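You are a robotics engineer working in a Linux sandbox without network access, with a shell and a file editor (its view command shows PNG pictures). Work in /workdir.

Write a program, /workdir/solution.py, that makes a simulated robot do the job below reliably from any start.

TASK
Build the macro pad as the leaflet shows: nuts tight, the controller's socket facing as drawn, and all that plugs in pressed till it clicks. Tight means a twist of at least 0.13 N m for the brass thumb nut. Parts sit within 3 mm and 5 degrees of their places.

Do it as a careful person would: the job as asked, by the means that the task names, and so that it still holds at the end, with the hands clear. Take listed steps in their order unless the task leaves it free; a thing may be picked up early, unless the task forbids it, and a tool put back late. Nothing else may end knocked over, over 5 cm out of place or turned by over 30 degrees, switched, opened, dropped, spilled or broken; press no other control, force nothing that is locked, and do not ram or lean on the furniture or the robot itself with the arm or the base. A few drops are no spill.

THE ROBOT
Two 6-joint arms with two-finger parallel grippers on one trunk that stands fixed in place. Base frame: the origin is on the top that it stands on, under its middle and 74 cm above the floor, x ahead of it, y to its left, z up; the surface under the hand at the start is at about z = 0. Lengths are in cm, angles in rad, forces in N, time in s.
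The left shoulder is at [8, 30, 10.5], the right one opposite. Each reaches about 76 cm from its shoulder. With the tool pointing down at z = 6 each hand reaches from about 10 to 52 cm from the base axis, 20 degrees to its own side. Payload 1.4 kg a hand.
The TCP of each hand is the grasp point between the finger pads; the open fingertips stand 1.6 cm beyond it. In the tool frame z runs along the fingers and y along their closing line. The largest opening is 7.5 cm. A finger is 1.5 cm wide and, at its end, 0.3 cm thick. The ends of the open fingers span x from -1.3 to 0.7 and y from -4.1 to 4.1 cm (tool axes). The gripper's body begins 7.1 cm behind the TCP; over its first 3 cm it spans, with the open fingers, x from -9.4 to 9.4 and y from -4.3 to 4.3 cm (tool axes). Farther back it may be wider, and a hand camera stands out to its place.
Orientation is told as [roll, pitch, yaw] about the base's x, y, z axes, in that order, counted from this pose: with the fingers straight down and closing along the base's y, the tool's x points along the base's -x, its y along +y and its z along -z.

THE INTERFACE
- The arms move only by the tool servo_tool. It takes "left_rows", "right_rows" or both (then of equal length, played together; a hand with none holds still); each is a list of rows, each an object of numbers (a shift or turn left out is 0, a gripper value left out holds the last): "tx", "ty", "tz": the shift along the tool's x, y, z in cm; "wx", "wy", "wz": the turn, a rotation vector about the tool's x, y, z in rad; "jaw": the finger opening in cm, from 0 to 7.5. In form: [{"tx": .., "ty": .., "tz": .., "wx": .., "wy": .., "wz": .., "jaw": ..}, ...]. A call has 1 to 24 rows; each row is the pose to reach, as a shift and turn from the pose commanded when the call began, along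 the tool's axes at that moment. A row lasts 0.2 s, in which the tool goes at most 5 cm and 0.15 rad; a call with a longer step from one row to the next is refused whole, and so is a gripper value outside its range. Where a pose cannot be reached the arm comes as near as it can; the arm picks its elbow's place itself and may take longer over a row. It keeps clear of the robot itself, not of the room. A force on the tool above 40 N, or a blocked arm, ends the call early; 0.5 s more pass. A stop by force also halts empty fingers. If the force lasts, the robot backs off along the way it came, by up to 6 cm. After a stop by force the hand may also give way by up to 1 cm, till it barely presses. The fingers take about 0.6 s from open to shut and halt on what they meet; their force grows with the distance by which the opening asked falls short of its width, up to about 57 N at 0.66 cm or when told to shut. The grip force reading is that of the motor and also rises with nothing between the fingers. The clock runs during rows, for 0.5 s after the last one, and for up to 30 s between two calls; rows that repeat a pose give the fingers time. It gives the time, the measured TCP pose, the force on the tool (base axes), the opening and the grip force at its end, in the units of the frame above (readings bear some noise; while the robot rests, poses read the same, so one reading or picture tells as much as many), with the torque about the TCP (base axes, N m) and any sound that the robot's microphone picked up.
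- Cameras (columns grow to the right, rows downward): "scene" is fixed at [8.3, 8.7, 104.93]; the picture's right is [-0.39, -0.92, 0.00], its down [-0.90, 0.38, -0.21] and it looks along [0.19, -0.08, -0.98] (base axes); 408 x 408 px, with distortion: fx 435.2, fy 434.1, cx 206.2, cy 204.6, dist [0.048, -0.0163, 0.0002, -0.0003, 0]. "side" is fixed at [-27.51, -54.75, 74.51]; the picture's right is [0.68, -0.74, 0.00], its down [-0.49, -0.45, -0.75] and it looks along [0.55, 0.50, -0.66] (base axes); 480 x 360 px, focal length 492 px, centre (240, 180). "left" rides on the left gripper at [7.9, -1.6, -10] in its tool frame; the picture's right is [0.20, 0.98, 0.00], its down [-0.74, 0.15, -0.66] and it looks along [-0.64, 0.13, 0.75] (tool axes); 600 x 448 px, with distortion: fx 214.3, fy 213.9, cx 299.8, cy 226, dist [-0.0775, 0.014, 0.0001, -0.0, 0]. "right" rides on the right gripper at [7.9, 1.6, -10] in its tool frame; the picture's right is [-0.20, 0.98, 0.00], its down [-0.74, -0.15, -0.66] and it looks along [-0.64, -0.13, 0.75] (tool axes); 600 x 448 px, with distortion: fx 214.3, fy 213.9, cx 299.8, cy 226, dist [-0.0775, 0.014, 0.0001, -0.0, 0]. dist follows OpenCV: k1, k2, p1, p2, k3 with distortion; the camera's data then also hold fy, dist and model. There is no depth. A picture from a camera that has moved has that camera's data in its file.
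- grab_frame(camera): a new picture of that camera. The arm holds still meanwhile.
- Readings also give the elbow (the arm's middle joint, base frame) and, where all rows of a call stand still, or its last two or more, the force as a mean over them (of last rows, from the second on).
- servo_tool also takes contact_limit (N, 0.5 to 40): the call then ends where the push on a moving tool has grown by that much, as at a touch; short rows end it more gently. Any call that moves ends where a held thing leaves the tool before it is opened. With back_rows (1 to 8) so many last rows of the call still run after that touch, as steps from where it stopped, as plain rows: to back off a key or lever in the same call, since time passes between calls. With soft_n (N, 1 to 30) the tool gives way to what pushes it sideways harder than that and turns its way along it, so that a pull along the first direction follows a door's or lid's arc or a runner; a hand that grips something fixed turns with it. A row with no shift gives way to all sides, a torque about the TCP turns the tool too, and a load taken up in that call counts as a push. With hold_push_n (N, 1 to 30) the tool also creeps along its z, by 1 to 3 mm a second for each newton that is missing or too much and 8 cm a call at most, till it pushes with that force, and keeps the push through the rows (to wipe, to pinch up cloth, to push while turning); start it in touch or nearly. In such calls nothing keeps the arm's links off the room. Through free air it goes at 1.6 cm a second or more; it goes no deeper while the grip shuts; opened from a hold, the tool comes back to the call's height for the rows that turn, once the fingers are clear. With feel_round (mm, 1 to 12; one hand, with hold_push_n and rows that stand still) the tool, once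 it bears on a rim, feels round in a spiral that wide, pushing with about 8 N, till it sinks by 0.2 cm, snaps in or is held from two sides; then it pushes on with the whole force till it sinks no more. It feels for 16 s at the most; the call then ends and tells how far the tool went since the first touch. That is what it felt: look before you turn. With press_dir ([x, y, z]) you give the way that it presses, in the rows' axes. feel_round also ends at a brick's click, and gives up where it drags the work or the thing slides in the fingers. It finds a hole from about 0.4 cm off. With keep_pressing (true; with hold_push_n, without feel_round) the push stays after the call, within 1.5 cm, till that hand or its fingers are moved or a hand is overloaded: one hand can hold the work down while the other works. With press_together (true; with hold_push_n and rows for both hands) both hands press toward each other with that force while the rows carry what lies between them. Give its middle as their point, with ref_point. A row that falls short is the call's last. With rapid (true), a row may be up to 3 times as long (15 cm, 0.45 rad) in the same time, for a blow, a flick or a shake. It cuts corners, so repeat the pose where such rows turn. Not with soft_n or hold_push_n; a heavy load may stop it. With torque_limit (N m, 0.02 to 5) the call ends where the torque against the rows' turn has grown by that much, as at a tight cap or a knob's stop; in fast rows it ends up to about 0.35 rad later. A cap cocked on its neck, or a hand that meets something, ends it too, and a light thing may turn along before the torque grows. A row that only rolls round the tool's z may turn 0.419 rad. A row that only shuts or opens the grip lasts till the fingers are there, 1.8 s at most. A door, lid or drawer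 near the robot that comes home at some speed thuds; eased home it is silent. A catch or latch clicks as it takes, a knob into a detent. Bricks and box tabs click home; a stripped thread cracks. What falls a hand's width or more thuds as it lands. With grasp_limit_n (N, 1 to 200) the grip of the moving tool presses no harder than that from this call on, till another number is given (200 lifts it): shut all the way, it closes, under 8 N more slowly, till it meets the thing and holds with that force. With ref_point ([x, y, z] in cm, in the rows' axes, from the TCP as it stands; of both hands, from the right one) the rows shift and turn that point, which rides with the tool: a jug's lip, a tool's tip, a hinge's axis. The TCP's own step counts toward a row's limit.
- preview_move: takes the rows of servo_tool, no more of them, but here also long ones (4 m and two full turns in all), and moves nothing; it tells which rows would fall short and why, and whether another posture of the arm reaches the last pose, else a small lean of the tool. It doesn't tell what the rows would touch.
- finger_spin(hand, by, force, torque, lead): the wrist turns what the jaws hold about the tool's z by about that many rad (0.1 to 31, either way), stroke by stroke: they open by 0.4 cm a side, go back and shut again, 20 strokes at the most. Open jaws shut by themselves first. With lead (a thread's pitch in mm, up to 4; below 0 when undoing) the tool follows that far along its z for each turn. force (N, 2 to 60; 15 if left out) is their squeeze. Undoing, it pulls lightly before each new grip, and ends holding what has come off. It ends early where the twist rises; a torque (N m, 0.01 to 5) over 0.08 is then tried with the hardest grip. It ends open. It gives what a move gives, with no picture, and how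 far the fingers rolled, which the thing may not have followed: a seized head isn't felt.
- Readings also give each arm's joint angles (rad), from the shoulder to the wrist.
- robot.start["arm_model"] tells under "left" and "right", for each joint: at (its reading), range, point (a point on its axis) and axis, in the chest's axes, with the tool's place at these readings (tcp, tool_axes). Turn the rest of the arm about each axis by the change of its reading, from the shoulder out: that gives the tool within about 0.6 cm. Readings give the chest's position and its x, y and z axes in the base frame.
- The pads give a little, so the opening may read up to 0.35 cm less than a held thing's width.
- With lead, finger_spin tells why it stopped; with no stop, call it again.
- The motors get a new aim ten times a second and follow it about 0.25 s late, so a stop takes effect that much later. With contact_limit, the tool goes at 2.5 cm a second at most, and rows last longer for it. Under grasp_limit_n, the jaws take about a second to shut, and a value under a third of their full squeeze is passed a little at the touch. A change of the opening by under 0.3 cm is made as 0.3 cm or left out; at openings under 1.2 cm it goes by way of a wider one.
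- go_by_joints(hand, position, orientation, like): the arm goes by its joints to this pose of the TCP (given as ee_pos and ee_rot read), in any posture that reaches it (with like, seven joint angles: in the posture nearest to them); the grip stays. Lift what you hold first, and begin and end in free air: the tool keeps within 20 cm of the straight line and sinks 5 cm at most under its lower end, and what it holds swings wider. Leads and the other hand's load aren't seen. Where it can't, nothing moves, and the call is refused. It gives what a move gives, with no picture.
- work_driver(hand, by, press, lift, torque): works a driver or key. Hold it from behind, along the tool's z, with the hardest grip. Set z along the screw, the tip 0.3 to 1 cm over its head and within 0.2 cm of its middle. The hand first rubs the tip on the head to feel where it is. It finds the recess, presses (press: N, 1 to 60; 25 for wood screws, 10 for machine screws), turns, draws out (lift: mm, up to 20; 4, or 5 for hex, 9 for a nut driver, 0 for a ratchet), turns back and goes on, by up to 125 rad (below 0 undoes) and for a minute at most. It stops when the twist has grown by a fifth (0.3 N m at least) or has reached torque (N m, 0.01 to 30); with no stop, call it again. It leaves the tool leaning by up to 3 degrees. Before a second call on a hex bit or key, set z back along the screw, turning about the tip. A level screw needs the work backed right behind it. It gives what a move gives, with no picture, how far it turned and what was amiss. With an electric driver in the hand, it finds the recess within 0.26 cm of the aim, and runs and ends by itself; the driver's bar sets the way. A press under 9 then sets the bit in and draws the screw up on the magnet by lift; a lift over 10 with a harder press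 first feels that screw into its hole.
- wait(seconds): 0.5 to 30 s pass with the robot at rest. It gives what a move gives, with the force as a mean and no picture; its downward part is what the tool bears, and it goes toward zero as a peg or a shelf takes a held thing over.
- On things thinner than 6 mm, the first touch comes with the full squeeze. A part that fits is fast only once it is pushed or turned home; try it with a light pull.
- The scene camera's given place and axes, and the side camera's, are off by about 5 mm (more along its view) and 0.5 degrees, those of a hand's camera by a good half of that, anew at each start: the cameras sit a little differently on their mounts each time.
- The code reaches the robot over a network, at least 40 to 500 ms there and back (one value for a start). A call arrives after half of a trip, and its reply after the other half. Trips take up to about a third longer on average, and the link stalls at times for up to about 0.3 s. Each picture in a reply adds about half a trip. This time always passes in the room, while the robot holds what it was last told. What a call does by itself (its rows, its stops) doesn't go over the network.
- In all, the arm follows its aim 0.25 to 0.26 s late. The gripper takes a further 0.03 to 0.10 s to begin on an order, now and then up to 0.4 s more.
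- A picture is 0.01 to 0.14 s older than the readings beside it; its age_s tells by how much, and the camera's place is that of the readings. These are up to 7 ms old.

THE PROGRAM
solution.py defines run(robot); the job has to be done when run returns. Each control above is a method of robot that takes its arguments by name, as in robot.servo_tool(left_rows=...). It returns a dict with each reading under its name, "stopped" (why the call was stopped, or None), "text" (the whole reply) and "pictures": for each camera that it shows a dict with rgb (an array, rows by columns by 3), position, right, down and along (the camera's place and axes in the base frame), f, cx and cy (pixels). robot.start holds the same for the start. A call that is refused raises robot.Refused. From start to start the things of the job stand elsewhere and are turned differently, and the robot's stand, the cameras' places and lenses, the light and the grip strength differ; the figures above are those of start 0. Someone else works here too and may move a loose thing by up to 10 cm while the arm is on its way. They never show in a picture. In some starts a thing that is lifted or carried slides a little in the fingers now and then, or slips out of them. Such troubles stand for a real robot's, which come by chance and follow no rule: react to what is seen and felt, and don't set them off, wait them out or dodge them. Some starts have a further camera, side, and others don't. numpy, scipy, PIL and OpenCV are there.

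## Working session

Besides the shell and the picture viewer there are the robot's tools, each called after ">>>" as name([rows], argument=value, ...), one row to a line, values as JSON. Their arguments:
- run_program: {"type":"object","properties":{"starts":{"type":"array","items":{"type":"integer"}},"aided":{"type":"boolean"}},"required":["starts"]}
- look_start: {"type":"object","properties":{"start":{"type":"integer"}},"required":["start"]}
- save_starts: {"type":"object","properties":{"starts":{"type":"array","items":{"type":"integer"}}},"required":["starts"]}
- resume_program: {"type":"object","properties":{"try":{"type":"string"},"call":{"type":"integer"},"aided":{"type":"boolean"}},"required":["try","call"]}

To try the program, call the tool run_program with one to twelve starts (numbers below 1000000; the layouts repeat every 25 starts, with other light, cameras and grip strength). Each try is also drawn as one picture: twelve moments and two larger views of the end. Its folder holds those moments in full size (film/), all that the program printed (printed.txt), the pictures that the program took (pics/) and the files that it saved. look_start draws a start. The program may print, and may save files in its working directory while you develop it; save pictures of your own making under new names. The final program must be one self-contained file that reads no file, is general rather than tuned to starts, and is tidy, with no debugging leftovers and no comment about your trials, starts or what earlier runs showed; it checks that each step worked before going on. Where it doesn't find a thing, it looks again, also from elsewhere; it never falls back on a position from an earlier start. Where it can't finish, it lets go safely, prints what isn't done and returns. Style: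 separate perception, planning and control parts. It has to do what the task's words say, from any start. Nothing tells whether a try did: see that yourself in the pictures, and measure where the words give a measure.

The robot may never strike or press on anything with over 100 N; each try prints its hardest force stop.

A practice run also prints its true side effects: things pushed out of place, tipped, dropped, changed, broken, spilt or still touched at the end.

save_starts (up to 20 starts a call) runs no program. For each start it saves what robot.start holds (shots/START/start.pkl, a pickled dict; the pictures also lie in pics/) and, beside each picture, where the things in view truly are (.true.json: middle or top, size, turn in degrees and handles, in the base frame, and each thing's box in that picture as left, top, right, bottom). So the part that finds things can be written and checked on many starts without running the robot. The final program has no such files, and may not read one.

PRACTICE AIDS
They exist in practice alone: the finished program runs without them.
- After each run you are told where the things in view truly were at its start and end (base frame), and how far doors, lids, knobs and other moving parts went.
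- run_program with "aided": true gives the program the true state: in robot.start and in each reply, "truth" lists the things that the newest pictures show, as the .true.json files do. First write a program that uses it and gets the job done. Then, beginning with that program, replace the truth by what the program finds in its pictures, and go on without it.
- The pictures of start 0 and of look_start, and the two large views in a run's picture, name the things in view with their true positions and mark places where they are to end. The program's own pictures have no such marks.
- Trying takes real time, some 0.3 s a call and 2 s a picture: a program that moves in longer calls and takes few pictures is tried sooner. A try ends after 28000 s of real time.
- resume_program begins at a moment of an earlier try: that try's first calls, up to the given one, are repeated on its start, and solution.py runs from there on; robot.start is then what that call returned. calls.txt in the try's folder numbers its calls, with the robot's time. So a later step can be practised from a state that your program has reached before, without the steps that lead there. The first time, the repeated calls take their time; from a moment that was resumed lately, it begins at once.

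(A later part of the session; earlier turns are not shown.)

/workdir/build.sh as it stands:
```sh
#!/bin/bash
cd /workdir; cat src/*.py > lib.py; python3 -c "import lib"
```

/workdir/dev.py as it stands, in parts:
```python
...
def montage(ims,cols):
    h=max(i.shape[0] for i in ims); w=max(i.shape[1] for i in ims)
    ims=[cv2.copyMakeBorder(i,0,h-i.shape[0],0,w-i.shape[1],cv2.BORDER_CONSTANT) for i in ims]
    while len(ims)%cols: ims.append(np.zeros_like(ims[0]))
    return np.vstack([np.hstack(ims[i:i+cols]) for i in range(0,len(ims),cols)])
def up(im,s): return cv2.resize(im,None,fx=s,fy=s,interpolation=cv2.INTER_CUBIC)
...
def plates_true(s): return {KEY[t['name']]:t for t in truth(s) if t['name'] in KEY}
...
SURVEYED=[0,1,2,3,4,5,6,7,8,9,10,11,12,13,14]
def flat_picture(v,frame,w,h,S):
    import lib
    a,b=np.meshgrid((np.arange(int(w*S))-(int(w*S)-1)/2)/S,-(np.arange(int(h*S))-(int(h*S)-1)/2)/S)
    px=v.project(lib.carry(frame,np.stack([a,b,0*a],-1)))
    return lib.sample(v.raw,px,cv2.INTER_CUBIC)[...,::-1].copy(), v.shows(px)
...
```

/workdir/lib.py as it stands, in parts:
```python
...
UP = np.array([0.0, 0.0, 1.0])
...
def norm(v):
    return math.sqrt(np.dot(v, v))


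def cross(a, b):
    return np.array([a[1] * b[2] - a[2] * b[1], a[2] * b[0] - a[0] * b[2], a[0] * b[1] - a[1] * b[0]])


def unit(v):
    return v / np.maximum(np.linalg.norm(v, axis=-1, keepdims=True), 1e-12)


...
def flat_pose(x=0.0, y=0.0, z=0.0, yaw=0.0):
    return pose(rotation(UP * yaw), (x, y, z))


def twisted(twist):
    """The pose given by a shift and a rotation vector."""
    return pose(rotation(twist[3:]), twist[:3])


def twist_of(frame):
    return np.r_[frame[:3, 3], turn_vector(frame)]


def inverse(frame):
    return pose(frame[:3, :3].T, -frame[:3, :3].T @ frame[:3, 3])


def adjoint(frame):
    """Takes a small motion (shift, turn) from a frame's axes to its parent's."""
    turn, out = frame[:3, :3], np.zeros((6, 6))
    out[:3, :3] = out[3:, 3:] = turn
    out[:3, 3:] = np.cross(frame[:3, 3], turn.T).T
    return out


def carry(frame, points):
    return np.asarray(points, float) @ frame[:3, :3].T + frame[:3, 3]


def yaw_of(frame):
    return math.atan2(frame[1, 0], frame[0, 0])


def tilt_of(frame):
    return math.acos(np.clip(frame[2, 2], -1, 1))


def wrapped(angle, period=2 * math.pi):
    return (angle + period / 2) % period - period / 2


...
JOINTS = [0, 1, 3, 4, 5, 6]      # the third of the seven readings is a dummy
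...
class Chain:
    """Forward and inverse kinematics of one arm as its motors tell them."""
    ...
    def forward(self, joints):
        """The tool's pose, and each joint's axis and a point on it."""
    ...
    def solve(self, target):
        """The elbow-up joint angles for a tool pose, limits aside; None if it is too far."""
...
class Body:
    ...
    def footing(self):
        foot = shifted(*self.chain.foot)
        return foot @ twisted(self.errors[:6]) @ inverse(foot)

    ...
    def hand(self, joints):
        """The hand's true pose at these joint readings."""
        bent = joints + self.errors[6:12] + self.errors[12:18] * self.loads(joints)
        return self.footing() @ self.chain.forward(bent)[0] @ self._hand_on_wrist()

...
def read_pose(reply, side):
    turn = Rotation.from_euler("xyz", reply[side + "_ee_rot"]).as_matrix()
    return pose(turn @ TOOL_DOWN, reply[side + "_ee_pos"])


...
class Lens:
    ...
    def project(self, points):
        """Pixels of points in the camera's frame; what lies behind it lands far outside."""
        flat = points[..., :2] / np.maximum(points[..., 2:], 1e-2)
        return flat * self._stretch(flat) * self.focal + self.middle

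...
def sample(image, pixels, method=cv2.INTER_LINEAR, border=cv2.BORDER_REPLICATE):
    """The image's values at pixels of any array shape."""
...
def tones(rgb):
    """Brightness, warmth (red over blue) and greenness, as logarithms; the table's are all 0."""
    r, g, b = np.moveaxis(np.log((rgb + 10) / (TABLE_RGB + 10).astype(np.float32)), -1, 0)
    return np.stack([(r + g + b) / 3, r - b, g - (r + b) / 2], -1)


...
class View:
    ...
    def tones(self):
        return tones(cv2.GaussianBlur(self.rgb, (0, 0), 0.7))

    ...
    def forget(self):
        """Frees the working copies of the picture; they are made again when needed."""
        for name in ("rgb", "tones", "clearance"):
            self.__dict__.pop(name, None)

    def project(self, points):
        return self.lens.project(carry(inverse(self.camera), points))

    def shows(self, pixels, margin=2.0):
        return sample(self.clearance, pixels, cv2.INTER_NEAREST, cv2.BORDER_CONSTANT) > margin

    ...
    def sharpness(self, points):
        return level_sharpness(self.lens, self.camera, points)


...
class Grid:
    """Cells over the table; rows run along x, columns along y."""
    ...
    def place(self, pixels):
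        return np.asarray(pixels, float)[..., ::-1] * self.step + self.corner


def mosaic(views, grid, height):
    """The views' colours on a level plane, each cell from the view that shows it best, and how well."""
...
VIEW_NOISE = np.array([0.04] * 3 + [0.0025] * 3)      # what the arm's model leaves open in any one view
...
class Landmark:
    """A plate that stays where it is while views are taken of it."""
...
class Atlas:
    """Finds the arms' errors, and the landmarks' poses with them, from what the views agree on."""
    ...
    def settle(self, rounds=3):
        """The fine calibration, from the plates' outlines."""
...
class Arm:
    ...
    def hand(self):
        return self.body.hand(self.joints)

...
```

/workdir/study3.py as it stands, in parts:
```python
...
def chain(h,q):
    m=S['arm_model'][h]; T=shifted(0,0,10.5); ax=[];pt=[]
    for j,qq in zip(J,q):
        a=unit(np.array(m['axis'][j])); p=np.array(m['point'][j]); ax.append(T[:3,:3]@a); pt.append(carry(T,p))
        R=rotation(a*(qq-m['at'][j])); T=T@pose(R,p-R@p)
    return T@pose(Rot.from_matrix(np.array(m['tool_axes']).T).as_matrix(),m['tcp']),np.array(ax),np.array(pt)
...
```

```bash
cd /workdir && cat > src/25_kit.py <<'E'
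# ================================================================ the kit, as the leaflet draws it

# The pad's axes: u runs from the controller to the knob, the USB socket faces +v, z is up.
HALF_LENGTH, HALF_WIDTH = 10.0, 2.8
POST_U, POST_TOP = 8.8, 3.2
STICK_TOP = 1.2
CONTROLLER_U, KNOB_U = -5.8, 5.4
KEY_U = {"red": -3.25, "yellow": -1.35, "green": 0.55, "blue": 2.45}

# Colours, as ranges of brightness, warmth and greenness (see tones).
SHADES = {
    "grey": ((-1.0, 0.45), (0.11, 0.24), (-0.05, 0.03)),
    "white": ((0.05, 1.2), (0.14, 0.33), (-0.04, 0.04)),
    "cork": ((-0.6, 0.4), (0.62, 0.95), (0.0, 0.11)),
    "orange": ((-0.6, 0.4), (1.0, 1.9), (-0.1, 0.14)),
    "board": ((-1.3, 0.4), (-0.3, 0.25), (0.17, 1.0)),
    "dark": ((-3.0, -0.85), (-0.15, 0.3), (-0.1, 0.1)),
}


def rim_samples(u, v, half_u, half_v, corner, inward=False):
    """Points (u, v) along a rounded rectangle, each with the direction that leads off the plate."""
    rows = []
    for quarter in range(4):
        angle = quarter * math.pi / 2
        out, along = np.array([math.cos(angle), math.sin(angle)]), np.array([-math.sin(angle), math.cos(angle)])
        deep, long = (half_u, half_v) if quarter % 2 == 0 else (half_v, half_u)
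        straight = long - max(corner, 0.25)
        if straight > 0.1:
            rows += [np.r_[out * deep + along * t, out] for t in np.linspace(-straight, straight, int(5 * straight) + 2)]
        for turn in (0.39, 1.18) if corner > 0.2 else ():
            slant = out * math.cos(turn) + along * math.sin(turn)
            rows.append(np.r_[out * (deep - corner) + along * (long - corner) + slant * corner, slant])
    return (np.array(rows) + [u, v, 0, 0]) * ([1, 1, -1, -1] if inward else 1)


class Plate:
    """A layer of the pad.  Its frame's origin is the middle of its top."""

    def __init__(self, name, shade, thickness, windows=(), marks=(), two_way=True, holed=True):
        self.name, self.shade, self.thickness, self.two_way = name, shade, thickness, two_way
        self.windows = list(windows)      # u, half length, half width
        self.marks = list(marks)          # the same, for things that stand on it
        rims = [rim_samples(0, 0, HALF_LENGTH, HALF_WIDTH, 0.6)]
        rims += [rim_samples(u, 0, half_u, half_v, 0, True) for u, half_u, half_v in windows]
        rims += [rim_samples(u, 0, 0.3, 0.3, 0.3, True) for u in (-POST_U, POST_U) if holed]
        samples = np.vstack(rims)
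        self.points, self.normals = (np.c_[samples[:, i:i + 2], np.zeros(len(samples))] for i in (0, 2))
        self.outer = np.arange(len(samples)) < len(rims[0])
        self.round_hole = np.abs(np.abs(samples[:, 0]) - POST_U) + np.abs(samples[:, 1]) < 0.5

    def covers(self, u, v):
        """Whether the plate's top is at these places."""
        inside = (np.abs(u) < HALF_LENGTH) & (np.abs(v) < HALF_WIDTH)
        for middle, half_u, half_v in self.windows + self.marks:
            inside &= (np.abs(u - middle) > half_u) | (np.abs(v) > half_v)
        return inside


BASE = Plate("base", "grey", 0.8, holed=False)
CORK = Plate("cork sheet", "cork", 0.2)
BOARD = Plate("circuit board", "board", 0.16, marks=[(CONTROLLER_U, 0.85, 1.6), (KNOB_U, 0.6, 0.6)], two_way=False)
SPACER = Plate("spacer", "white", 0.2, [(0, 7.2, 2.0)])
SWITCH_PLATE = Plate("switch plate", "white", 0.3, [(CONTROLLER_U, 1.0, 1.8), (KNOB_U, 0.75, 0.75)]
                     + [(u, 0.7, 0.7) for u in KEY_U.values()], two_way=False)
TOP_FRAME = Plate("top frame", "orange", 0.3, [(0, 7.2, 2.0)])
LAYERS = (BASE, CORK, BOARD, SPACER, SWITCH_PLATE, TOP_FRAME)
HALF_TURN = flat_pose(yaw=math.pi)


E
cat > src/32_plates.py <<'E'
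# ================================================================ perception: plates

TONE_BLUR = np.array([0.12, 0.04, 0.04], np.float32)
EDGE_MIX = np.array([[0.33, 0.33, 0.33], [1.0, 0, -0.85], [-0.6, 1.1, -0.5]], np.float32).T


def likeness(tone, shade):
    """How well tones match a shade, from 0 to 1."""
    low, high = np.array(SHADES[shade], np.float32).T
    beyond = np.maximum(np.maximum(low - tone, tone - high), 0) / TONE_BLUR
    return np.exp(-0.5 * (beyond * beyond).sum(-1))


def steps_along(profiles, width):
    """At each place of the profiles, the mean over the samples before it less that over those after it."""
    kernel = np.r_[np.ones(width), 0, -np.ones(width)].astype(np.float32) / width
    return cv2.filter2D(profiles, -1, kernel[None], borderType=cv2.BORDER_REPLICATE)


def trace_rims(view, plate, frame, reach, chosen=slice(None)):
    """Looks for a plate's rims within reach (pixels) of where its pose puts them.

    Gives, for the samples that the view shows: how the pose moves each across its rim, how far it
    is from the rim in the picture, that distance's spread (infinite where no rim is seen).
    """
    points, normals = plate.points[chosen].copy(), plate.normals[chosen]
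    to_camera = inverse(view.camera) @ frame

    def seen(local):
        return view.lens.project(carry(to_camera, local))

    pixels = seen(points)
    along = unit(seen(points + 0.02 * np.cross(UP, normals)) - pixels)
    across = np.c_[-along[:, 1], along[:, 0]]
    outward = ((seen(points + 0.02 * normals) - pixels) * across).sum(1) / 0.02
    across *= np.sign(outward)[:, None]
    flank = np.maximum(((seen(points - UP * plate.thickness) - pixels) * across).sum(1), 0)
    points[:, 2] -= (flank > 0) * plate.thickness * (0.5 if reach < 4 else 1.0)
    pixels = seen(points)
    keep = view.shows(pixels, 4) & (np.abs(outward) > 2.5)
    if keep.sum() < 4:
        return np.zeros((0, 6)), np.zeros(0), np.zeros(0)
    points, pixels, across, flank = points[keep], pixels[keep], across[keep], flank[keep]

    pitch = 0.5 if reach < 4 else 1.0
    offsets = np.arange(-math.ceil(reach / pitch) - 4, math.ceil(reach / pitch) + 5) * pitch
    line = pixels[:, None] + across[:, None] * offsets[:, None]
    rgb = sample(view.rgb, line)
    step = steps_along(likeness(tones(rgb), plate.shade), 4)
    if reach < 4:
        slope = np.linalg.norm(steps_along(rgb @ EDGE_MIX, 1), axis=-1)
        worth = slope * np.clip(cv2.dilate(step, np.ones((1, 5))) / 0.3, 0, 1) / 3.0
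    else:
        worth = step * 3.0 * np.exp(-0.5 * (offsets / reach) ** 2)
    worth = worth * view.shows(line, 2)
    rows, best = np.arange(len(worth)), worth[:, 4:-4].argmax(1) + 4
    before, peak, after = (worth[rows, best + i] for i in (-1, 0, 1))
    found = (peak > 1.0) & (peak >= before) & (peak >= after)
    gaps = offsets[best] + pitch * 0.5 * (before - after) / np.minimum(before - 2 * peak + after, -1e-6)
    spreads = (0.3 + 1.0 / np.maximum(peak, 1.0) + 1.2 * flank) if reach < 4 else reach / 4 + flank / 2
    spreads = spreads * np.where(plate.round_hole[chosen][keep], 2.0, 1.0)
    moves = np.stack([((seen(points + 1e-3 * axis) - pixels) * across).sum(1) / 1e-3 for axis in np.eye(3)], 1)
    return np.hstack([moves, np.cross(points, moves)]), np.where(found, gaps, 0), np.where(found, spreads, np.inf)


def rim_equations(effect, gaps, spreads, prior_firm, prior_pull):
    """Normal equations of the rim samples, with those that disagree with the rest weighed down."""
    step = np.zeros(6)
    for _ in range(4):
        weights = 1 / (spreads ** 2 + (gaps - effect @ step) ** 2)
        weights *= 1 / (1 + ((gaps - effect @ step) / (3 * spreads)) ** 2)
        firm, pull = effect.T @ (effect * weights[:, None]), -effect.T @ (weights * gaps)
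        step = -np.linalg.solve(firm + prior_firm, pull + prior_pull)
    agreeing = np.isfinite(spreads) & (np.abs(gaps - effect @ step) < 2 * spreads)
    return firm, pull, step, agreeing


def fit_rims(views, plate, start, spread, reaches, chosen=slice(None)):
    """A plate's pose near a guess; the last normal equations; how many samples agree, and of how many."""
    frame, prior = start, np.diag(np.asarray(spread, float) ** -2)
    for reach in reaches:
        traces = [trace_rims(view, plate, frame, reach, chosen) for view in views]
        effect, gaps, spreads = (np.concatenate(part) for part in zip(*traces))
        firm, pull, step, agreeing = rim_equations(effect, gaps, spreads, prior, prior @ twist_of(inverse(start) @ frame))
        frame = frame @ twisted(step)
    return frame, firm, pull + firm @ step, int(agreeing.sum()), len(agreeing)


class Sighting:
    """What one view tells about a plate's pose relative to its camera."""

    def __init__(self, view, plate, guess, spread, reaches=(6, 3, 2, 2), chosen=slice(None)):
        self.view = view
        self.frame, firm, pull, self.agreeing, self.shown = fit_rims([view], plate, guess, spread, reaches, chosen)
        self.relative = inverse(view.camera) @ self.frame
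        into_plate = adjoint(inverse(self.frame) @ view.hand)
        noise = into_plate @ np.diag(VIEW_NOISE ** 2) @ into_plate.T
        loosen = np.linalg.inv(np.eye(6) + firm @ noise)
        self.firm, self.pull = loosen @ firm, loosen @ pull

    @property
    def good(self):
        return self.agreeing >= 30 and self.agreeing > 0.45 * self.shown

    def linearised(self, frame):
        gap = twist_of(inverse(self.view.camera @ self.relative) @ frame)
        weight = 1 / (1 + gap @ self.firm @ gap / 12)
        return weight * self.firm, weight * (self.firm @ gap + self.pull)


def match_plate(plate, grid, evidence):
    """The level poses (x, y, yaw) at which a plate best covers the evidence for it, with their scores."""
    span = np.arange(-28, 29) * grid.step
    x, y = np.meshgrid(span, span, indexing="ij")
    best, turns = np.full(grid.shape, -9.0, np.float32), np.zeros(grid.shape)
    for yaw in np.arange(0, math.pi if plate.two_way else 2 * math.pi, math.pi / 36):
        u, v = x * math.cos(yaw) + y * math.sin(yaw), y * math.cos(yaw) - x * math.sin(yaw)
        top = plate.covers(u, v)
        beside = ~top & (np.abs(u) < HALF_LENGTH + 1.0) & (np.abs(v) < HALF_WIDTH + 1.0)
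        kernel = top / top.sum() - 0.8 * beside / beside.sum()
        score = cv2.filter2D(evidence, -1, kernel.astype(np.float32), borderType=cv2.BORDER_CONSTANT)
        turns[score > best] = yaw
        best = np.maximum(best, score)
    peaks = np.argwhere((best == cv2.dilate(best, np.ones((13, 13)))) & (best > 0.2))
    found = [(float(best[i, j]), (grid.x[i, j], grid.y[i, j], turns[i, j])) for i, j in peaks]
    return sorted(found, reverse=True)


def best_views(views, frame, count):
    """The views that show most of a plate, and most sharply."""
    marks = carry(frame, [(u, v, 0) for u in (-10, -5, 0, 5, 10) for v in (-2.8, 2.8)])
    worth = [(np.minimum(view.sharpness(marks), 12) * view.shows(view.project(marks), 4)).sum() for view in views]
    return [views[i] for i in np.argsort(worth)[::-1][:count] if worth[i] > 20]


def lift_plate(views, plate, place):
    """A plate's full pose from its level pose in a mosaic, and the share of its rims that is seen."""
    height = plate.thickness + (0 if plate is BASE else STICK_TOP)
    level = flat_pose(place[0], place[1], height, place[2])
    views, fits = best_views(views, level, 5), []
    leans = [(0, 0)] if plate is BASE else [(0, 0), (0.25, 0), (-0.25, 0), (0, 0.08), (0, -0.08)]
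    spread = [2, 2, 0.2, 0.03, 0.02, 0.2] if plate is BASE else [2, 2, 0.7, 0.15, 0.08, 0.2]
    for lean in leans if views else ():
        frame, _, _, agreeing, shown = fit_rims(views, plate, level @ twisted([0, 0, 0, *lean, 0]), spread, (12, 10, 7, 5, 3, 3))
        fits.append((agreeing / max(shown, 60), frame))
        if fits[0][0] > 0.8:
            break
    return max(fits, key=lambda fit: fit[0], default=(0.0, level))


def find_plates(views, plates, allowed):
    """For each plate that is found: its pose and the share of its rims that is seen."""
    grid = Grid(0.4, (-8, 60), (-92, 40))
    rgb, worth = mosaic(views, grid, 1.2)
    tone, found = tones(rgb), {}
    for plate in plates:
        evidence = (likeness(tone, plate.shade) * (worth > 1) * allowed(grid.x, grid.y)).astype(np.float32)
        matches = match_plate(plate, grid, evidence)
        fits = [lift_plate(views, plate, place) + (score,) for score, place in matches[:3] if score > 0.5 * matches[0][0]]
        fits = [fit for fit in fits if not any(same_place(fit[1], other) for other, _ in found.values())]
        if fits:
            share, frame, _ = max(fits, key=lambda fit: fit[0] + 0.5 * fit[2])
            found[plate] = frame, share
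    return found


def same_place(first, second):
    gap = twist_of(inverse(first) @ second)
    return norm(gap[:2]) < 1.5 and abs(wrapped(yaw_of(first) - yaw_of(second), math.pi)) < 0.1 and abs(gap[2]) < 0.12


E
./build.sh; cat > t.py <<'E'
from lib import *
from dev import *
import time,sys
NM=dict(zip(LAYERS,('base','cork','board','spacer','plate','frame')))
for s in [int(a) for a in sys.argv[1:]] or SURVEYED:
    vs=views(s); T=plates_true(s); t0=time.time()
    F=find_plates(vs,(TOP_FRAME,SWITCH_PLATE,BOARD,SPACER,CORK,BASE),lambda x,y:x<50)
    t1=time.time(); o=[]
    A=Atlas([vs[0].body,vs[1].body]); A.views=vs; M={}
    for p,(f,sh) in F.items():
        M[p]=Landmark(f,(p.thickness,) if p is BASE else (p.thickness+STICK_TOP,)); A.landmarks.append(M[p])
    for it in range(2):
        for p,m in M.items():
            m.sightings=[g for g in (Sighting(v,p,m.frame,[.3,.3,.3,.03,.02,.02]) for v in best_views(vs,m.frame,10)) if g.good]
        A.settle(4)
    for p in LAYERS:
        if p not in M: o.append(NM[p]+' MISSING'); continue
        f=M[p].frame; t=T[NM[p]]; c=carry(f,[0,0,{'board':.9,'base':.8}.get(NM[p],-p.thickness/2)])
        d=c-t['centre']
        o.append(f"{NM[p][:2]} {F[p][1]:.2f} n{len(M[p].sightings)} {d[0]:.1f},{d[1]:.1f},{d[2]:.2f} y{wrapped(np.degrees(yaw_of(f))-t['yaw'],180 if p.two_way else 360):.0f} t{np.degrees(tilt_of(f))-t['tilt']:.1f}")
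    print(s,' | '.join(o),f'{t1-t0:.0f}s {time.time()-t1:.0f}s')
    for v in vs: v.forget()
    pickle.dump((vs,{NM[p]:m.frame for p,m in M.items()}),open(f'v/fine{s}.pkl','wb'))
E
python3 t.py
```

```text
0 ba 0.93 n10 0.1,-0.4,0.06 y-1 t1.8 | co 0.84 n9 0.1,-0.8,0.00 y-1 t0.5 | bo 0.83 n10 -0.2,-0.7,-0.08 y-0 t-0.3 | sp 0.81 n10 -0.3,-0.8,0.01 y-0 t0.1 | pl 0.88 n8 0.3,-0.5,-0.05 y-1 t0.2 | fr 0.85 n9 0.4,-0.7,-0.07 y-1 t0.1 2s 0s
1 ba 0.84 n10 2.4,0.7,0.01 y1 t0.2 | co 0.74 n9 2.4,1.0,-0.02 y1 t0.2 | bo 0.81 n4 2.8,0.3,0.18 y-179 t0.6 | sp 0.75 n6 2.9,1.0,0.01 y2 t0.1 | pl 0.83 n10 1.8,0.8,-0.06 y1 t0.1 | fr 0.82 n8 1.8,1.1,-0.04 y1 t0.1 2s 0s
2 ba 0.94 n10 -0.5,-0.0,0.03 y-0 t0.0 | co 0.84 n9 -0.5,-0.2,-0.01 y-1 t0.2 | bo 0.88 n10 -0.9,-0.1,-0.06 y-1 t-0.4 | sp 0.94 n9 -0.9,-0.3,0.01 y-1 t0.1 | pl 0.95 n9 -0.3,0.1,-0.06 y-1 t0.2 | fr 0.85 n10 -0.2,-0.2,-0.06 y-1 t0.1 2s 0s
3 ba 0.76 n10 -1.7,-0.2,0.01 y-1 t0.4 | co 0.80 n6 -1.6,-0.2,-0.00 y0 t0.1 | bo 0.91 n10 -1.7,-0.3,-0.13 y180 t0.0 | sp 0.90 n6 -1.5,-0.2,0.08 y-0 t0.5 | pl 0.91 n8 -1.6,-0.1,-0.06 y0 t0.3 | fr 0.70 n10 -1.6,-0.1,-0.05 y0 t0.0 2s 0s
4 ba 0.89 n10 0.0,0.3,-0.01 y1 t0.2 | co 0.83 n10 0.1,0.6,-0.02 y2 t0.2 | bo 0.80 n6 0.8,0.3,-0.04 y2 t-0.2 | sp 0.90 n9 0.7,0.6,0.01 y1 t0.1 | pl 0.94 n10 -0.5,0.3,-0.03 y1 t0.1 | fr 0.88 n10 -0.5,0.6,-0.05 y2 t0.0 2s 0s
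5 ba 0.94 n10 0.3,-0.1,0.00 y-2 t0.3 | co 0.88 n7 0.0,-0.8,-0.00 y-2 t0.4 | bo 0.86 n10 -0.6,-0.6,-0.07 y178 t-0.4 | sp 0.84 n8 -0.7,-0.9,0.01 y-2 t0.1 | pl 0.94 n8 0.7,-0.4,-0.06 y-2 t0.3 | fr 0.90 n6 0.7,-0.9,-0.06 y-1 t0.1 2s 0s
6 ba 0.90 n10 -1.4,-0.0,-0.00 y-0 t0.0 | co 0.72 n7 -1.4,-0.2,-0.03 y-1 t0.1 | bo 0.84 n10 -1.5,-0.2,-0.13 y-1 t0.1 | sp 0.70 n7 -1.6,-0.2,0.01 y-0 t0.1 | pl 0.84 n10 -1.2,0.1,-0.04 y-0 t0.3 | fr 0.88 n9 -1.2,-0.1,-0.06 y-0 t0.2 2s 0s
7 ba 0.81 n10 -0.7,-0.2,-0.07 y-1 t1.7 | co 0.61 n4 2.2,62.0,0.74 y2 t3.2 | bo 0.89 n10 -0.8,-0.3,-0.23 y-1 t-0.9 | sp 0.84 n9 -0.9,-0.3,-0.15 y-0 t-0.2 | pl 0.97 n10 -0.6,-0.1,-0.05 y-0 t0.6 | fr 0.86 n6 -0.6,-0.3,-0.20 y-1 t0.7 2s 0s
8 ba 0.94 n10 -0.3,0.0,0.00 y0 t0.0 | co 0.76 n8 -0.2,0.2,-0.01 y1 t0.2 | bo 0.93 n10 -0.1,-0.0,-0.09 y0 t0.4 | sp 0.94 n10 -0.1,0.1,0.02 y0 t0.0 | pl 0.92 n8 -0.6,0.1,-0.06 y1 t0.3 | fr 0.83 n8 -0.6,0.3,-0.05 y0 t0.0 2s 0s
9 ba 0.64 n10 -2.7,0.3,0.02 y-1 t0.1 | co 0.41 n1 -28.5,-51.8,-0.32 y-81 t15.0 | bo 0.57 n9 -2.7,0.1,-0.11 y-0 t0.1 | sp 0.85 n5 -2.9,0.0,-0.00 y-1 t0.0 | pl 0.61 n10 -2.3,0.3,-0.06 y-1 t0.2 | fr 0.53 n10 -2.3,0.1,-0.06 y-1 t0.2 2s 0s
10 ba 0.89 n10 -0.1,0.2,-0.01 y-0 t0.1 | co 0.79 n9 -0.1,0.3,-0.02 y0 t0.1 | bo 0.96 n8 -0.0,0.1,-0.10 y0 t-0.5 | sp 0.95 n7 0.0,0.2,0.01 y0 t0.1 | pl 0.99 n10 -0.3,0.2,-0.02 y1 t0.3 | fr 0.88 n6 -0.3,0.3,-0.05 y1 t0.0 2s 0s
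11 ba 0.86 n8 -1.9,-0.3,0.00 y-1 t0.0 | co 0.94 n7 -1.5,-0.8,-0.08 y-1 t0.3 | bo 0.73 n7 -1.9,-0.8,-0.17 y-1 t0.0 | sp 0.53 n4 8.0,27.6,0.24 y0 t1.9 | pl 0.90 n10 -1.1,-0.4,-0.06 y-1 t0.2 | fr 0.87 n8 -1.2,-0.7,-0.04 y-1 t0.1 2s 0s
12 ba 0.84 n9 -0.1,0.5,0.02 y1 t0.1 | co 0.94 n9 -0.2,0.8,0.00 y1 t0.3 | bo 0.89 n10 0.3,0.5,-0.08 y1 t0.1 | sp 0.84 n9 0.3,0.8,0.01 y1 t0.1 | pl 0.98 n10 -0.5,0.6,-0.06 y1 t0.4 | fr 0.89 n9 -0.4,0.8,-0.07 y1 t0.1 2s 0s
13 ba 0.78 n10 -1.4,-0.1,0.01 y1 t0.1 | co 0.73 n5 -1.3,0.6,-0.00 y2 t0.2 | bo 0.89 n9 -0.9,0.4,-0.01 y-179 t0.4 | sp 0.88 n5 -0.7,0.5,-0.00 y1 t0.1 | pl 0.81 n8 -1.9,0.4,-0.05 y1 t0.2 | fr 0.76 n7 -1.8,0.6,-0.05 y1 t0.1 2s 0s
14 ba 0.93 n10 -0.2,0.4,0.04 y-0 t0.7 | co 0.85 n7 -0.2,0.4,-0.01 y0 t0.3 | bo 0.91 n9 -0.2,0.3,-0.06 y0 t0.1 | sp 0.96 n9 -0.2,0.3,0.02 y0 t0.0 | pl 0.93 n10 -0.3,0.4,-0.05 y0 t0.3 | fr 0.91 n6 -0.2,0.5,-0.06 y0 t0.0 2s 0s
```

```bash
cd /workdir && cat > t2.py <<'E'
from lib import *
from dev import *
np.set_printoptions(suppress=True,linewidth=200)
for s in (1,9,3,11,10):
    st=pickle.load(open(f'shots/{s}/start.pkl','rb'))
    vs,M=pickle.load(open(f'v/fine{s}.pkl','rb'))
    print(s,st['chest position'],st['right_ee_pos'],vs[0].body.chain.foot,vs[1].body.chain.foot)
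    for v in vs[:2]:
        b=v.body; print('  ',np.round(b.errors[:3],2),np.round(np.degrees(b.errors[3:6]),1),np.round(np.degrees(b.errors[6:12]),1),np.round(np.degrees(b.errors[12:18]),2),np.round(b.errors[18:21],2),np.round(np.degrees(b.errors[21:]),1))
vs,M=pickle.load(open('v/fine10.pkl','rb'))
ims=[]
for k in ('base','board','spacer','plate','frame'):
    v=best_views(vs,M[k],3); S=50
    row=[]
    for x in v[:1]:
        im,_=flat_picture(x,M[k],22,6.6,S)
        for a in range(-10,11): u=int(round((a+11)*S-.5)); cv2.line(im,(u,0),(u,10),(0,255,255)); cv2.line(im,(u,int(3.3*S)-4),(u,int(3.3*S)+4),(0,255,255))
        for b in range(-3,4): w=int(round((3.3-b)*S-.5)); cv2.line(im,(0,w),(12,w),(0,255,255)); cv2.line(im,(11*S-5,w),(11*S+5,w),(0,255,255))
        ims.append(im)
cv2.imwrite('v/a.png',np.vstack(ims))
E
python3 t2.py
```

```text
1 [-0.0, 0.0, 10.51] [39.81, -29.67, 12.66] [  6. -30.] [ 6. 30.]
   [-0.22 -0.1   0.03] [-0.2 -0.5  0.7] [ 0.7  0.3  0.2 -6.2 -1.2  0. ] [ 0.    0.02  0.01  0.08 -0.02 -0.  ] [ 0.14  0.13 -0.45] [ 0.2 -0.2 -0. ]
   [ 0.23  0.09 -0.21] [ 0.5 -1.3  0.6] [-0.6 -0.4 -0.3 -0.8  1.1  1.1] [ 0.   -0.05  0.    0.02 -0.   -0.  ] [-0.04  0.29  0.05] [-0.1 -0.2 -0. ]
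9 [0.0, -0.01, 10.49] [40.0, -29.63, 13.34] [  6.   -30.01] [ 6.   29.99]
   [ 0.21  0.08 -0.59] [-0.4 -0.5 -0.5] [-0.5  0.3  1.5  4.2 -1.8 -0.7] [0.   0.01 0.31 0.12 0.02 0.  ] [-0.09  0.25 -0.82] [-0.2 -0.1 -0. ]
   [-0.21 -0.09  0.29] [-0.1 -1.2 -0.6] [0.6 0.3 1.6 1.5 3.1 1. ] [ 0.    0.05  0.19  0.11 -0.02  0.  ] [-0.53 -0.04  0.14] [ 0.  -0.3 -0. ]
3 [0.0, 0.0, 10.5] [39.94, -29.61, 11.63] [  6. -30.] [ 6. 30.]
   [-0.02 -0.27 -0.41] [-0.  -0.7 -0.2] [-0.2  0.3  1.2  1.5 -1.4 -1.5] [ 0.    0.02  0.17  0.12 -0.03  0.  ] [-0.36 -0.3  -0.25] [-0.1 -0.   0. ]
   [ 0.02  0.25 -0.14] [ 0.3 -1.4  0.2] [-0.2  0.4  0.9  1.6 -1.8  0.2] [ 0.    0.06  0.15  0.06  0.01 -0.  ] [-0.13  0.15 -0.36] [ 0.1 -0.3 -0. ]
11 [-0.0, -0.01, 10.52] [18.77, -62.83, 11.7] [  6.   -30.01] [ 6.   29.99]
   [ 0.1   0.3  -0.38] [ 0.2 -0.9 -0.2] [-0.2  0.1 -0.2  2.6  2.9 -0.8] [ 0.    0.04  0.16  0.17 -0.02 -0.  ] [-0.1  -0.07  0.05] [ 0.  -0.1 -0. ]
   [-0.08 -0.3  -0.06] [ 0.3 -0.6 -0.2] [ 0.2 -0.4  0.5  0.3 -0.5 -0.6] [ 0.   -0.05  0.07  0.03  0.01 -0.  ] [-0.44  0.55 -0.09] [ 0.  -0.5 -0. ]
10 [0.01, 0.0, 10.49] [39.8, -29.66, 11.89] [  6.01 -30.  ] [ 6.01 30.  ]
   [-0.15  0.4  -0.48] [ 0.3 -1.1  0.6] [ 0.6  0.  -0.9 -0.   3.2  0.2] [ 0.    0.05  0.12  0.18 -0.06 -0.  ] [ 0.36  0.28 -0.29] [-0.1 -0.4 -0. ]
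   [ 0.14 -0.41 -0.09] [-0.1 -0.9  0.1] [-0.1  0.7  0.1  1.2  1.7 -1.2] [ 0.   -0.02  0.04  0.02  0.01 -0.  ] [ 0.11 -0.22 -0.38] [-0.4 -0.2  0. ]
```

View /workdir/v/a.png

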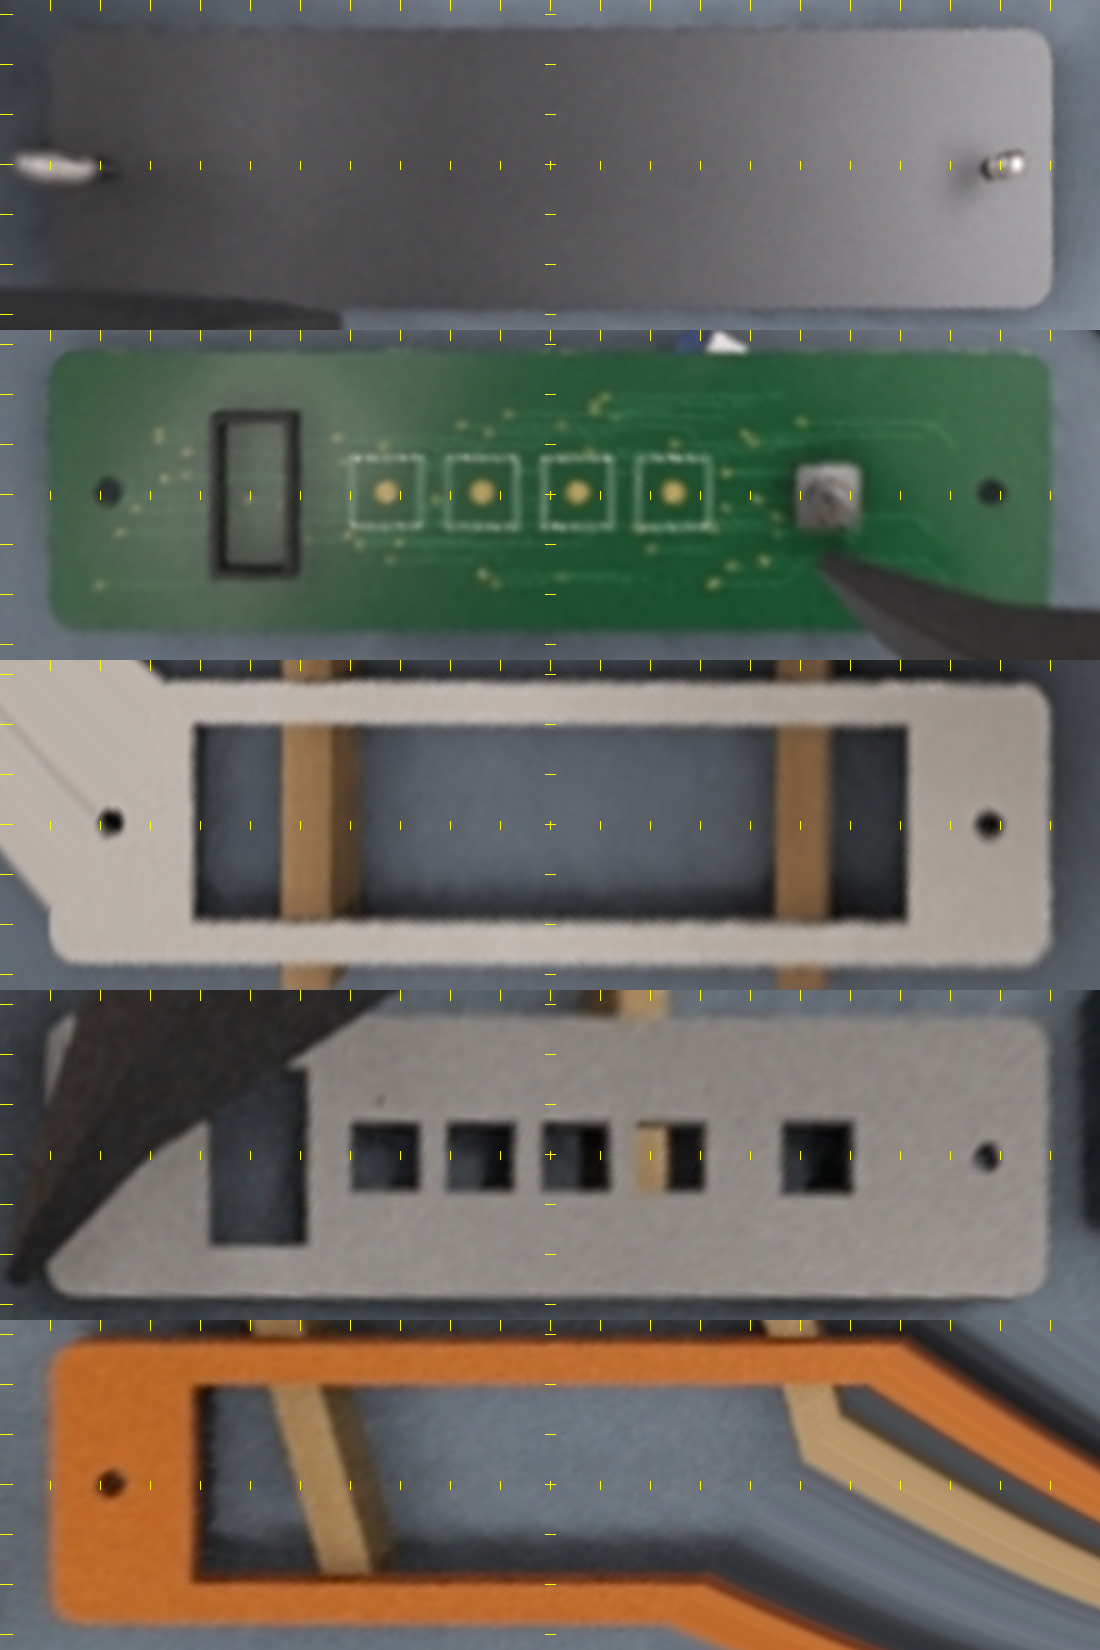

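```bash
cd /workdir && cat > t2.py <<'E'
from lib import *
from dev import *
np.set_printoptions(suppress=True,linewidth=200)
ims=[]
for s in (1,9,10,3):
    vs,M=pickle.load(open(f'v/fine{s}.pkl','rb'))
    g=Grid(0.1,(-8,32),(-50,10))
    rgb,w=mosaic(vs,g,0.5)
    im=np.clip(rgb[...,::-1]*1.3,0,255).astype(np.uint8).copy()
    for p in (vs[0].body.footing()@[6,-30,0,1],np.zeros(3)):
        cv2.drawMarker(im,tuple(np.round(g.pixels(p[:3])).astype(int).tolist()),(0,255,255),0,200)
    ims.append(im[::-1,::-1])
    T=plates_true(s)
    # where is the camera at the start according to truth-aligned frame
    A=np.array([M[k][:2,3] for k in ('base','plate','frame','spacer')]);B=np.array([T[k]['centre'][:2] for k in ('base','plate','frame','spacer')])
    R,t=cv2.estimateAffinePartial2D(A,B,method=cv2.LMEDS)[0][:,:2],None
    Mx=cv2.estimateAffinePartial2D(A,B,method=cv2.LMEDS)[0]
    for v in vs[:2]:
        h=v.hand[:3,3]; r=v.body.chain.forward(v.joints)[0][:3,3]
        print(s,v.body.side,'true-read at start',np.round(np.r_[Mx@np.r_[h[:2],1],h[2]]-r,2),'foot',np.round(Mx@np.r_[(v.body.footing()@np.r_[v.body.chain.foot,0,1])[:2],1],2),'scale',np.hypot(*Mx[0,:2]).round(4))
cv2.imwrite('v/a.png',montage(ims,2))
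E
python3 t2.py
```

```text
1 right true-read at start [-0.19  0.23  0.06] foot [  3.7  -30.38] scale 0.9964
1 left true-read at start [-0.51 -0.03  0.99] foot [ 5.47 29.57] scale 0.9964
9 right true-read at start [ 0.2   0.22 -0.34] foot [  9.08 -30.38] scale 0.9977
9 left true-read at start [ 0.4  -0.14 -0.29] foot [ 7.85 29.31] scale 0.9977
10 right true-read at start [-0.47  0.23  0.38] foot [  6.05 -29.64] scale 0.9974
10 left true-read at start [-0.27 -0.28  0.55] foot [ 6.72 29.39] scale 0.9974
3 right true-read at start [ 0.38 -0.32 -0.57] foot [  7.63 -30.05] scale 0.9968
3 left true-read at start [0.21 0.08 0.12] foot [ 7.76 30.28] scale 0.9968
```

View /workdir/v/a.png

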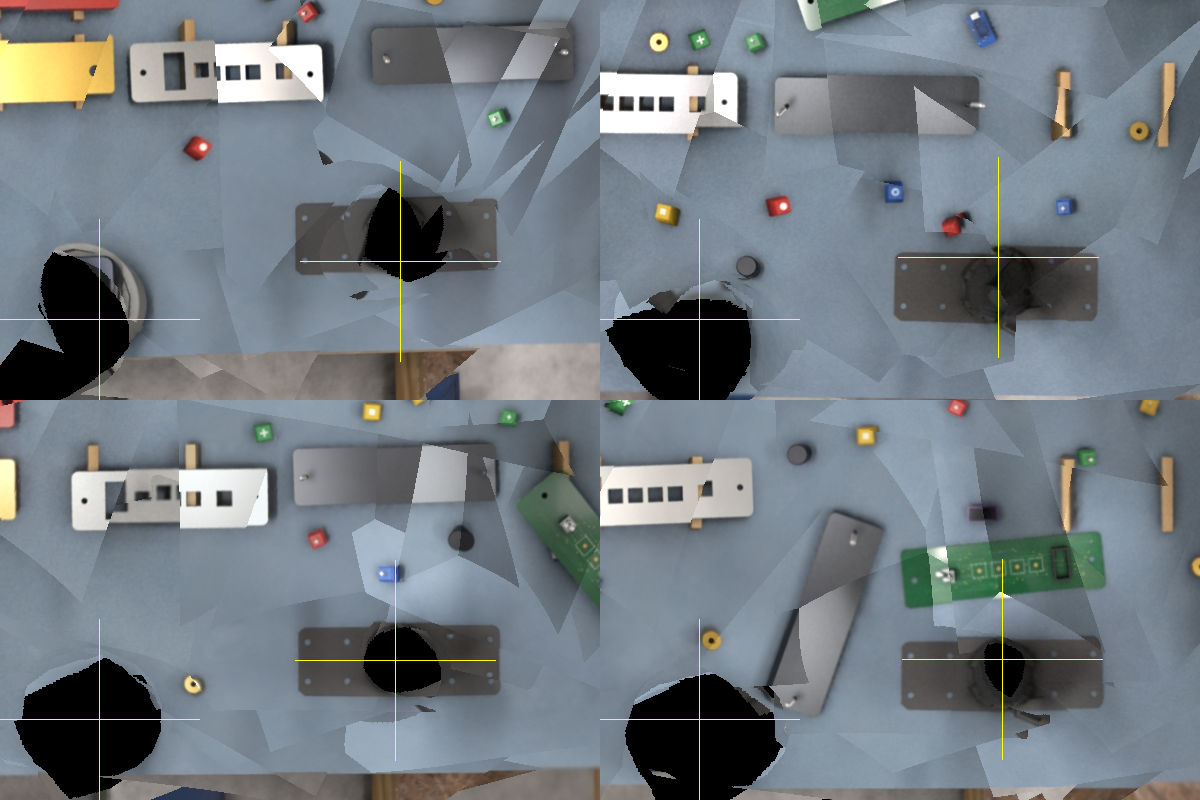

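```bash
cd /workdir && cat > t2.py <<'E'
from lib import *
from dev import *
np.set_printoptions(suppress=True,linewidth=200)
for s in (0,1,9,3,11,10):
    st=pickle.load(open(f'shots/{s}/start.pkl','rb'))
    c=Chain(st['arm_model']['right'],np.array(st['chest position']))
    print(s,np.round(carry(inverse(c.tool),c.points[5]),2),np.round(c.points[:2].ravel(),2),np.round(c.rest,3),np.round(c.solve(read_pose(st,'right'))-np.array(st['right_joint angles'])[JOINTS],3),np.round(c.tool[:3,3]-st['right_ee_pos'],2), np.round(c.points[2]-st['right_elbow'],2))
L=pickle.load(open('runs/005_start0/log.pkl','rb'));st=pickle.load(open(f'shots/0/start.pkl','rb'))
for e in L[::3]:
    h=e['hand'];c=Chain(st['arm_model'][h],np.array(st['chest position']))
    q=np.array(e[h+'_joint angles'])[JOINTS]
    print(h,np.round(c.solve(read_pose(e,h))-q,3),np.round(c.forward(q)[0][:3,3]-e[h+'_ee_pos'],2))
E
python3 t2.py; head -c 600 runs/009_start9/calls.txt; ls runs/009_start9/pics | head; cat runs/009_start9/pics/00[3-9]_left.json | head -c 700
```

```text
0 [ -4.4   -0.   -13.09] [  6.01 -30.01   6.41   8.01 -29.99  10.5 ] [0.007 0.462 1.283 1.425 1.568 0.02 ] [ 0.001 -0.002  0.001 -0.001 -0.001  0.001] [ 0.01 -0.01  0.  ] [-0.03 -0.02  0.04]
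1 [ -4.39   0.   -13.1 ] [  6.   -30.     6.42   8.   -29.98  10.51] [0.006 0.464 1.251 1.456 1.566 0.006] [-0.001  0.    -0.     0.001 -0.    -0.001] [0.01 0.   0.01] [-0.01 -0.02  0.02]
9 [ -4.4   -0.01 -13.09] [  6.   -30.01   6.4    8.   -29.99  10.49] [0.007 0.416 1.284 1.415 1.564 0.006] [ 0.     0.001 -0.     0.     0.     0.   ] [-0.01 -0.   -0.02] [-0.04 -0.02 -0.04]
3 [ -4.39   0.   -13.1 ] [  6.   -30.     6.41   8.   -29.98  10.5 ] [0.007 0.463 1.292 1.413 1.564 0.008] [ 0.    -0.001  0.001 -0.002 -0.     0.   ] [ 0.  0. -0.] [ 0.   -0.01  0.04]
11 [ -4.41   0.   -13.1 ] [  6.   -30.01   6.43   6.94 -31.78  10.52] [-1.085  0.369  1.418  1.342  1.579 -1.082] [ 0.001  0.001  0.     0.    -0.001 -0.   ] [0.   0.01 0.03] [-0.02 -0.01  0.02]
10 [ -4.4   0.  -13.1] [  6.01 -30.     6.4    8.01 -29.99  10.49] [0.006 0.464 1.282 1.429 1.564 0.008] [ 0. -0.  0.  0. -0.  0.] [ 0.    0.   -0.01] [ 0.01 -0.01  0.  ]
right [ 0.001 -0.002  0.    -0.001 -0.001  0.001] [-0.02 -0.04 -0.02]
right [ 0.001 -0.     0.002 -0.001 -0.001 -0.001] [ 0.02 -0.05  0.04]
right [ 0.001  0.001  0.001 -0.001  0.001  0.001] [ 0.02 -0.01  0.05]
right [ 0.    -0.     0.001 -0.001  0.    -0.001] [-0. -0.  0.]
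right [ 0.001 -0.001  0.003 -0.001 -0.002 -0.001] [ 0.07 -0.01  0.02]
right [ 0.001  0.001 -0.001  0.     0.001  0.002] [ 0.01 -0.04 -0.01]
left [ 0.001 -0.     0.     0.001 -0.    -0.001] [ 0.05  0.03 -0.  ]
left [-0.001 -0.002  0.001  0.001 -0.    -0.   ] [ 0.   -0.05 -0.03]
1 2.8 s servo_tool
2 2.9 s grab_frame
3 5.8 s servo_tool
4 5.9 s grab_frame
5 8.9 s servo_tool
6 9.0 s grab_frame
7 11.8 s servo_tool
8 11.9 s grab_frame
9 14.7 s servo_tool
10 14.8 s grab_frame
11 18.8 s servo_tool
12 21.7 s servo_tool
13 21.9 s grab_frame
14 24.9 s servo_tool
15 27.7 s servo_tool
16 27.9 s grab_frame
17 30.0 s servo_tool
18 30.2 s grab_frame
19 32.1 s servo_tool
20 32.3 s grab_frame
21 35.4 s servo_tool
22 35.6 s grab_frame
23 39.3 s servo_tool
24 42.9 s servo_tool
25 43.0 s grab_frame
26 46.2 s servo_tool
27 46.4 s grab_frame
28 49.3 s servo_tool
29 52.3 s servo_tool
30 52.000_left.json
000_left.png
000_right.json
000_right.png
000_scene.json
000_scene.png
000_side.json
000_side.png
002_left.json
002_left.png
{"position": [13.28, 7.73, 23.46], "right": [-0.0089, 0.9991, 0.0424], "down": [0.8925, -0.0111, 0.4507], "along": [0.4509, 0.0418, -0.8916], "f": 214.3, "cx": 299.8, "cy": 226.0, "fy": 213.9, "dist": [-0.0775, 0.014, 0.0001, -0.0, 0], "model": "radial", "age_s": 0.055}{"position": [23.39, 19.15, 23.13], "right": [0.9758, 0.214, 0.0438], "down": [0.1723, -0.8773, 0.4479], "along": [0.1344, -0.4296, -0.893], "f": 214.3, "cx": 299.8, "cy": 226.0, "fy": 213.9, "dist": [-0.0775, 0.014, 0.0001, -0.0, 0], "model": "radial", "age_s": 0.034}
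```

```bash
cd /workdir && cat > t2.py <<'E'
from lib import *
from dev import *
ims=[]
for s in (9,1):
    vs,M=pickle.load(open(f'v/fine{s}.pkl','rb'))
    X=np.array([[6,-30,3.]])
    c=[(np.linalg.norm(v.project(X)[0]-[300,224]),i) for i,v in enumerate(vs) if v.body.side=='right']
    for _,i in sorted(c)[:2]:
        v=vs[i]; im=v.raw[...,::-1].copy()
        im=np.clip(im*1.8,0,255).astype(np.uint8)
        F=v.body.footing()
        p=v.project(carry(F,[[6,-30,z] for z in (0,2,4,6,8,10)]))
        for q in p: cv2.circle(im,tuple(np.round(q).astype(int).tolist()),2,(0,255,255),-1)
        ims.append(im)
cv2.imwrite('v/a.png',montage(ims,2))
E
python3 t2.py
```

```text
(no output)
```

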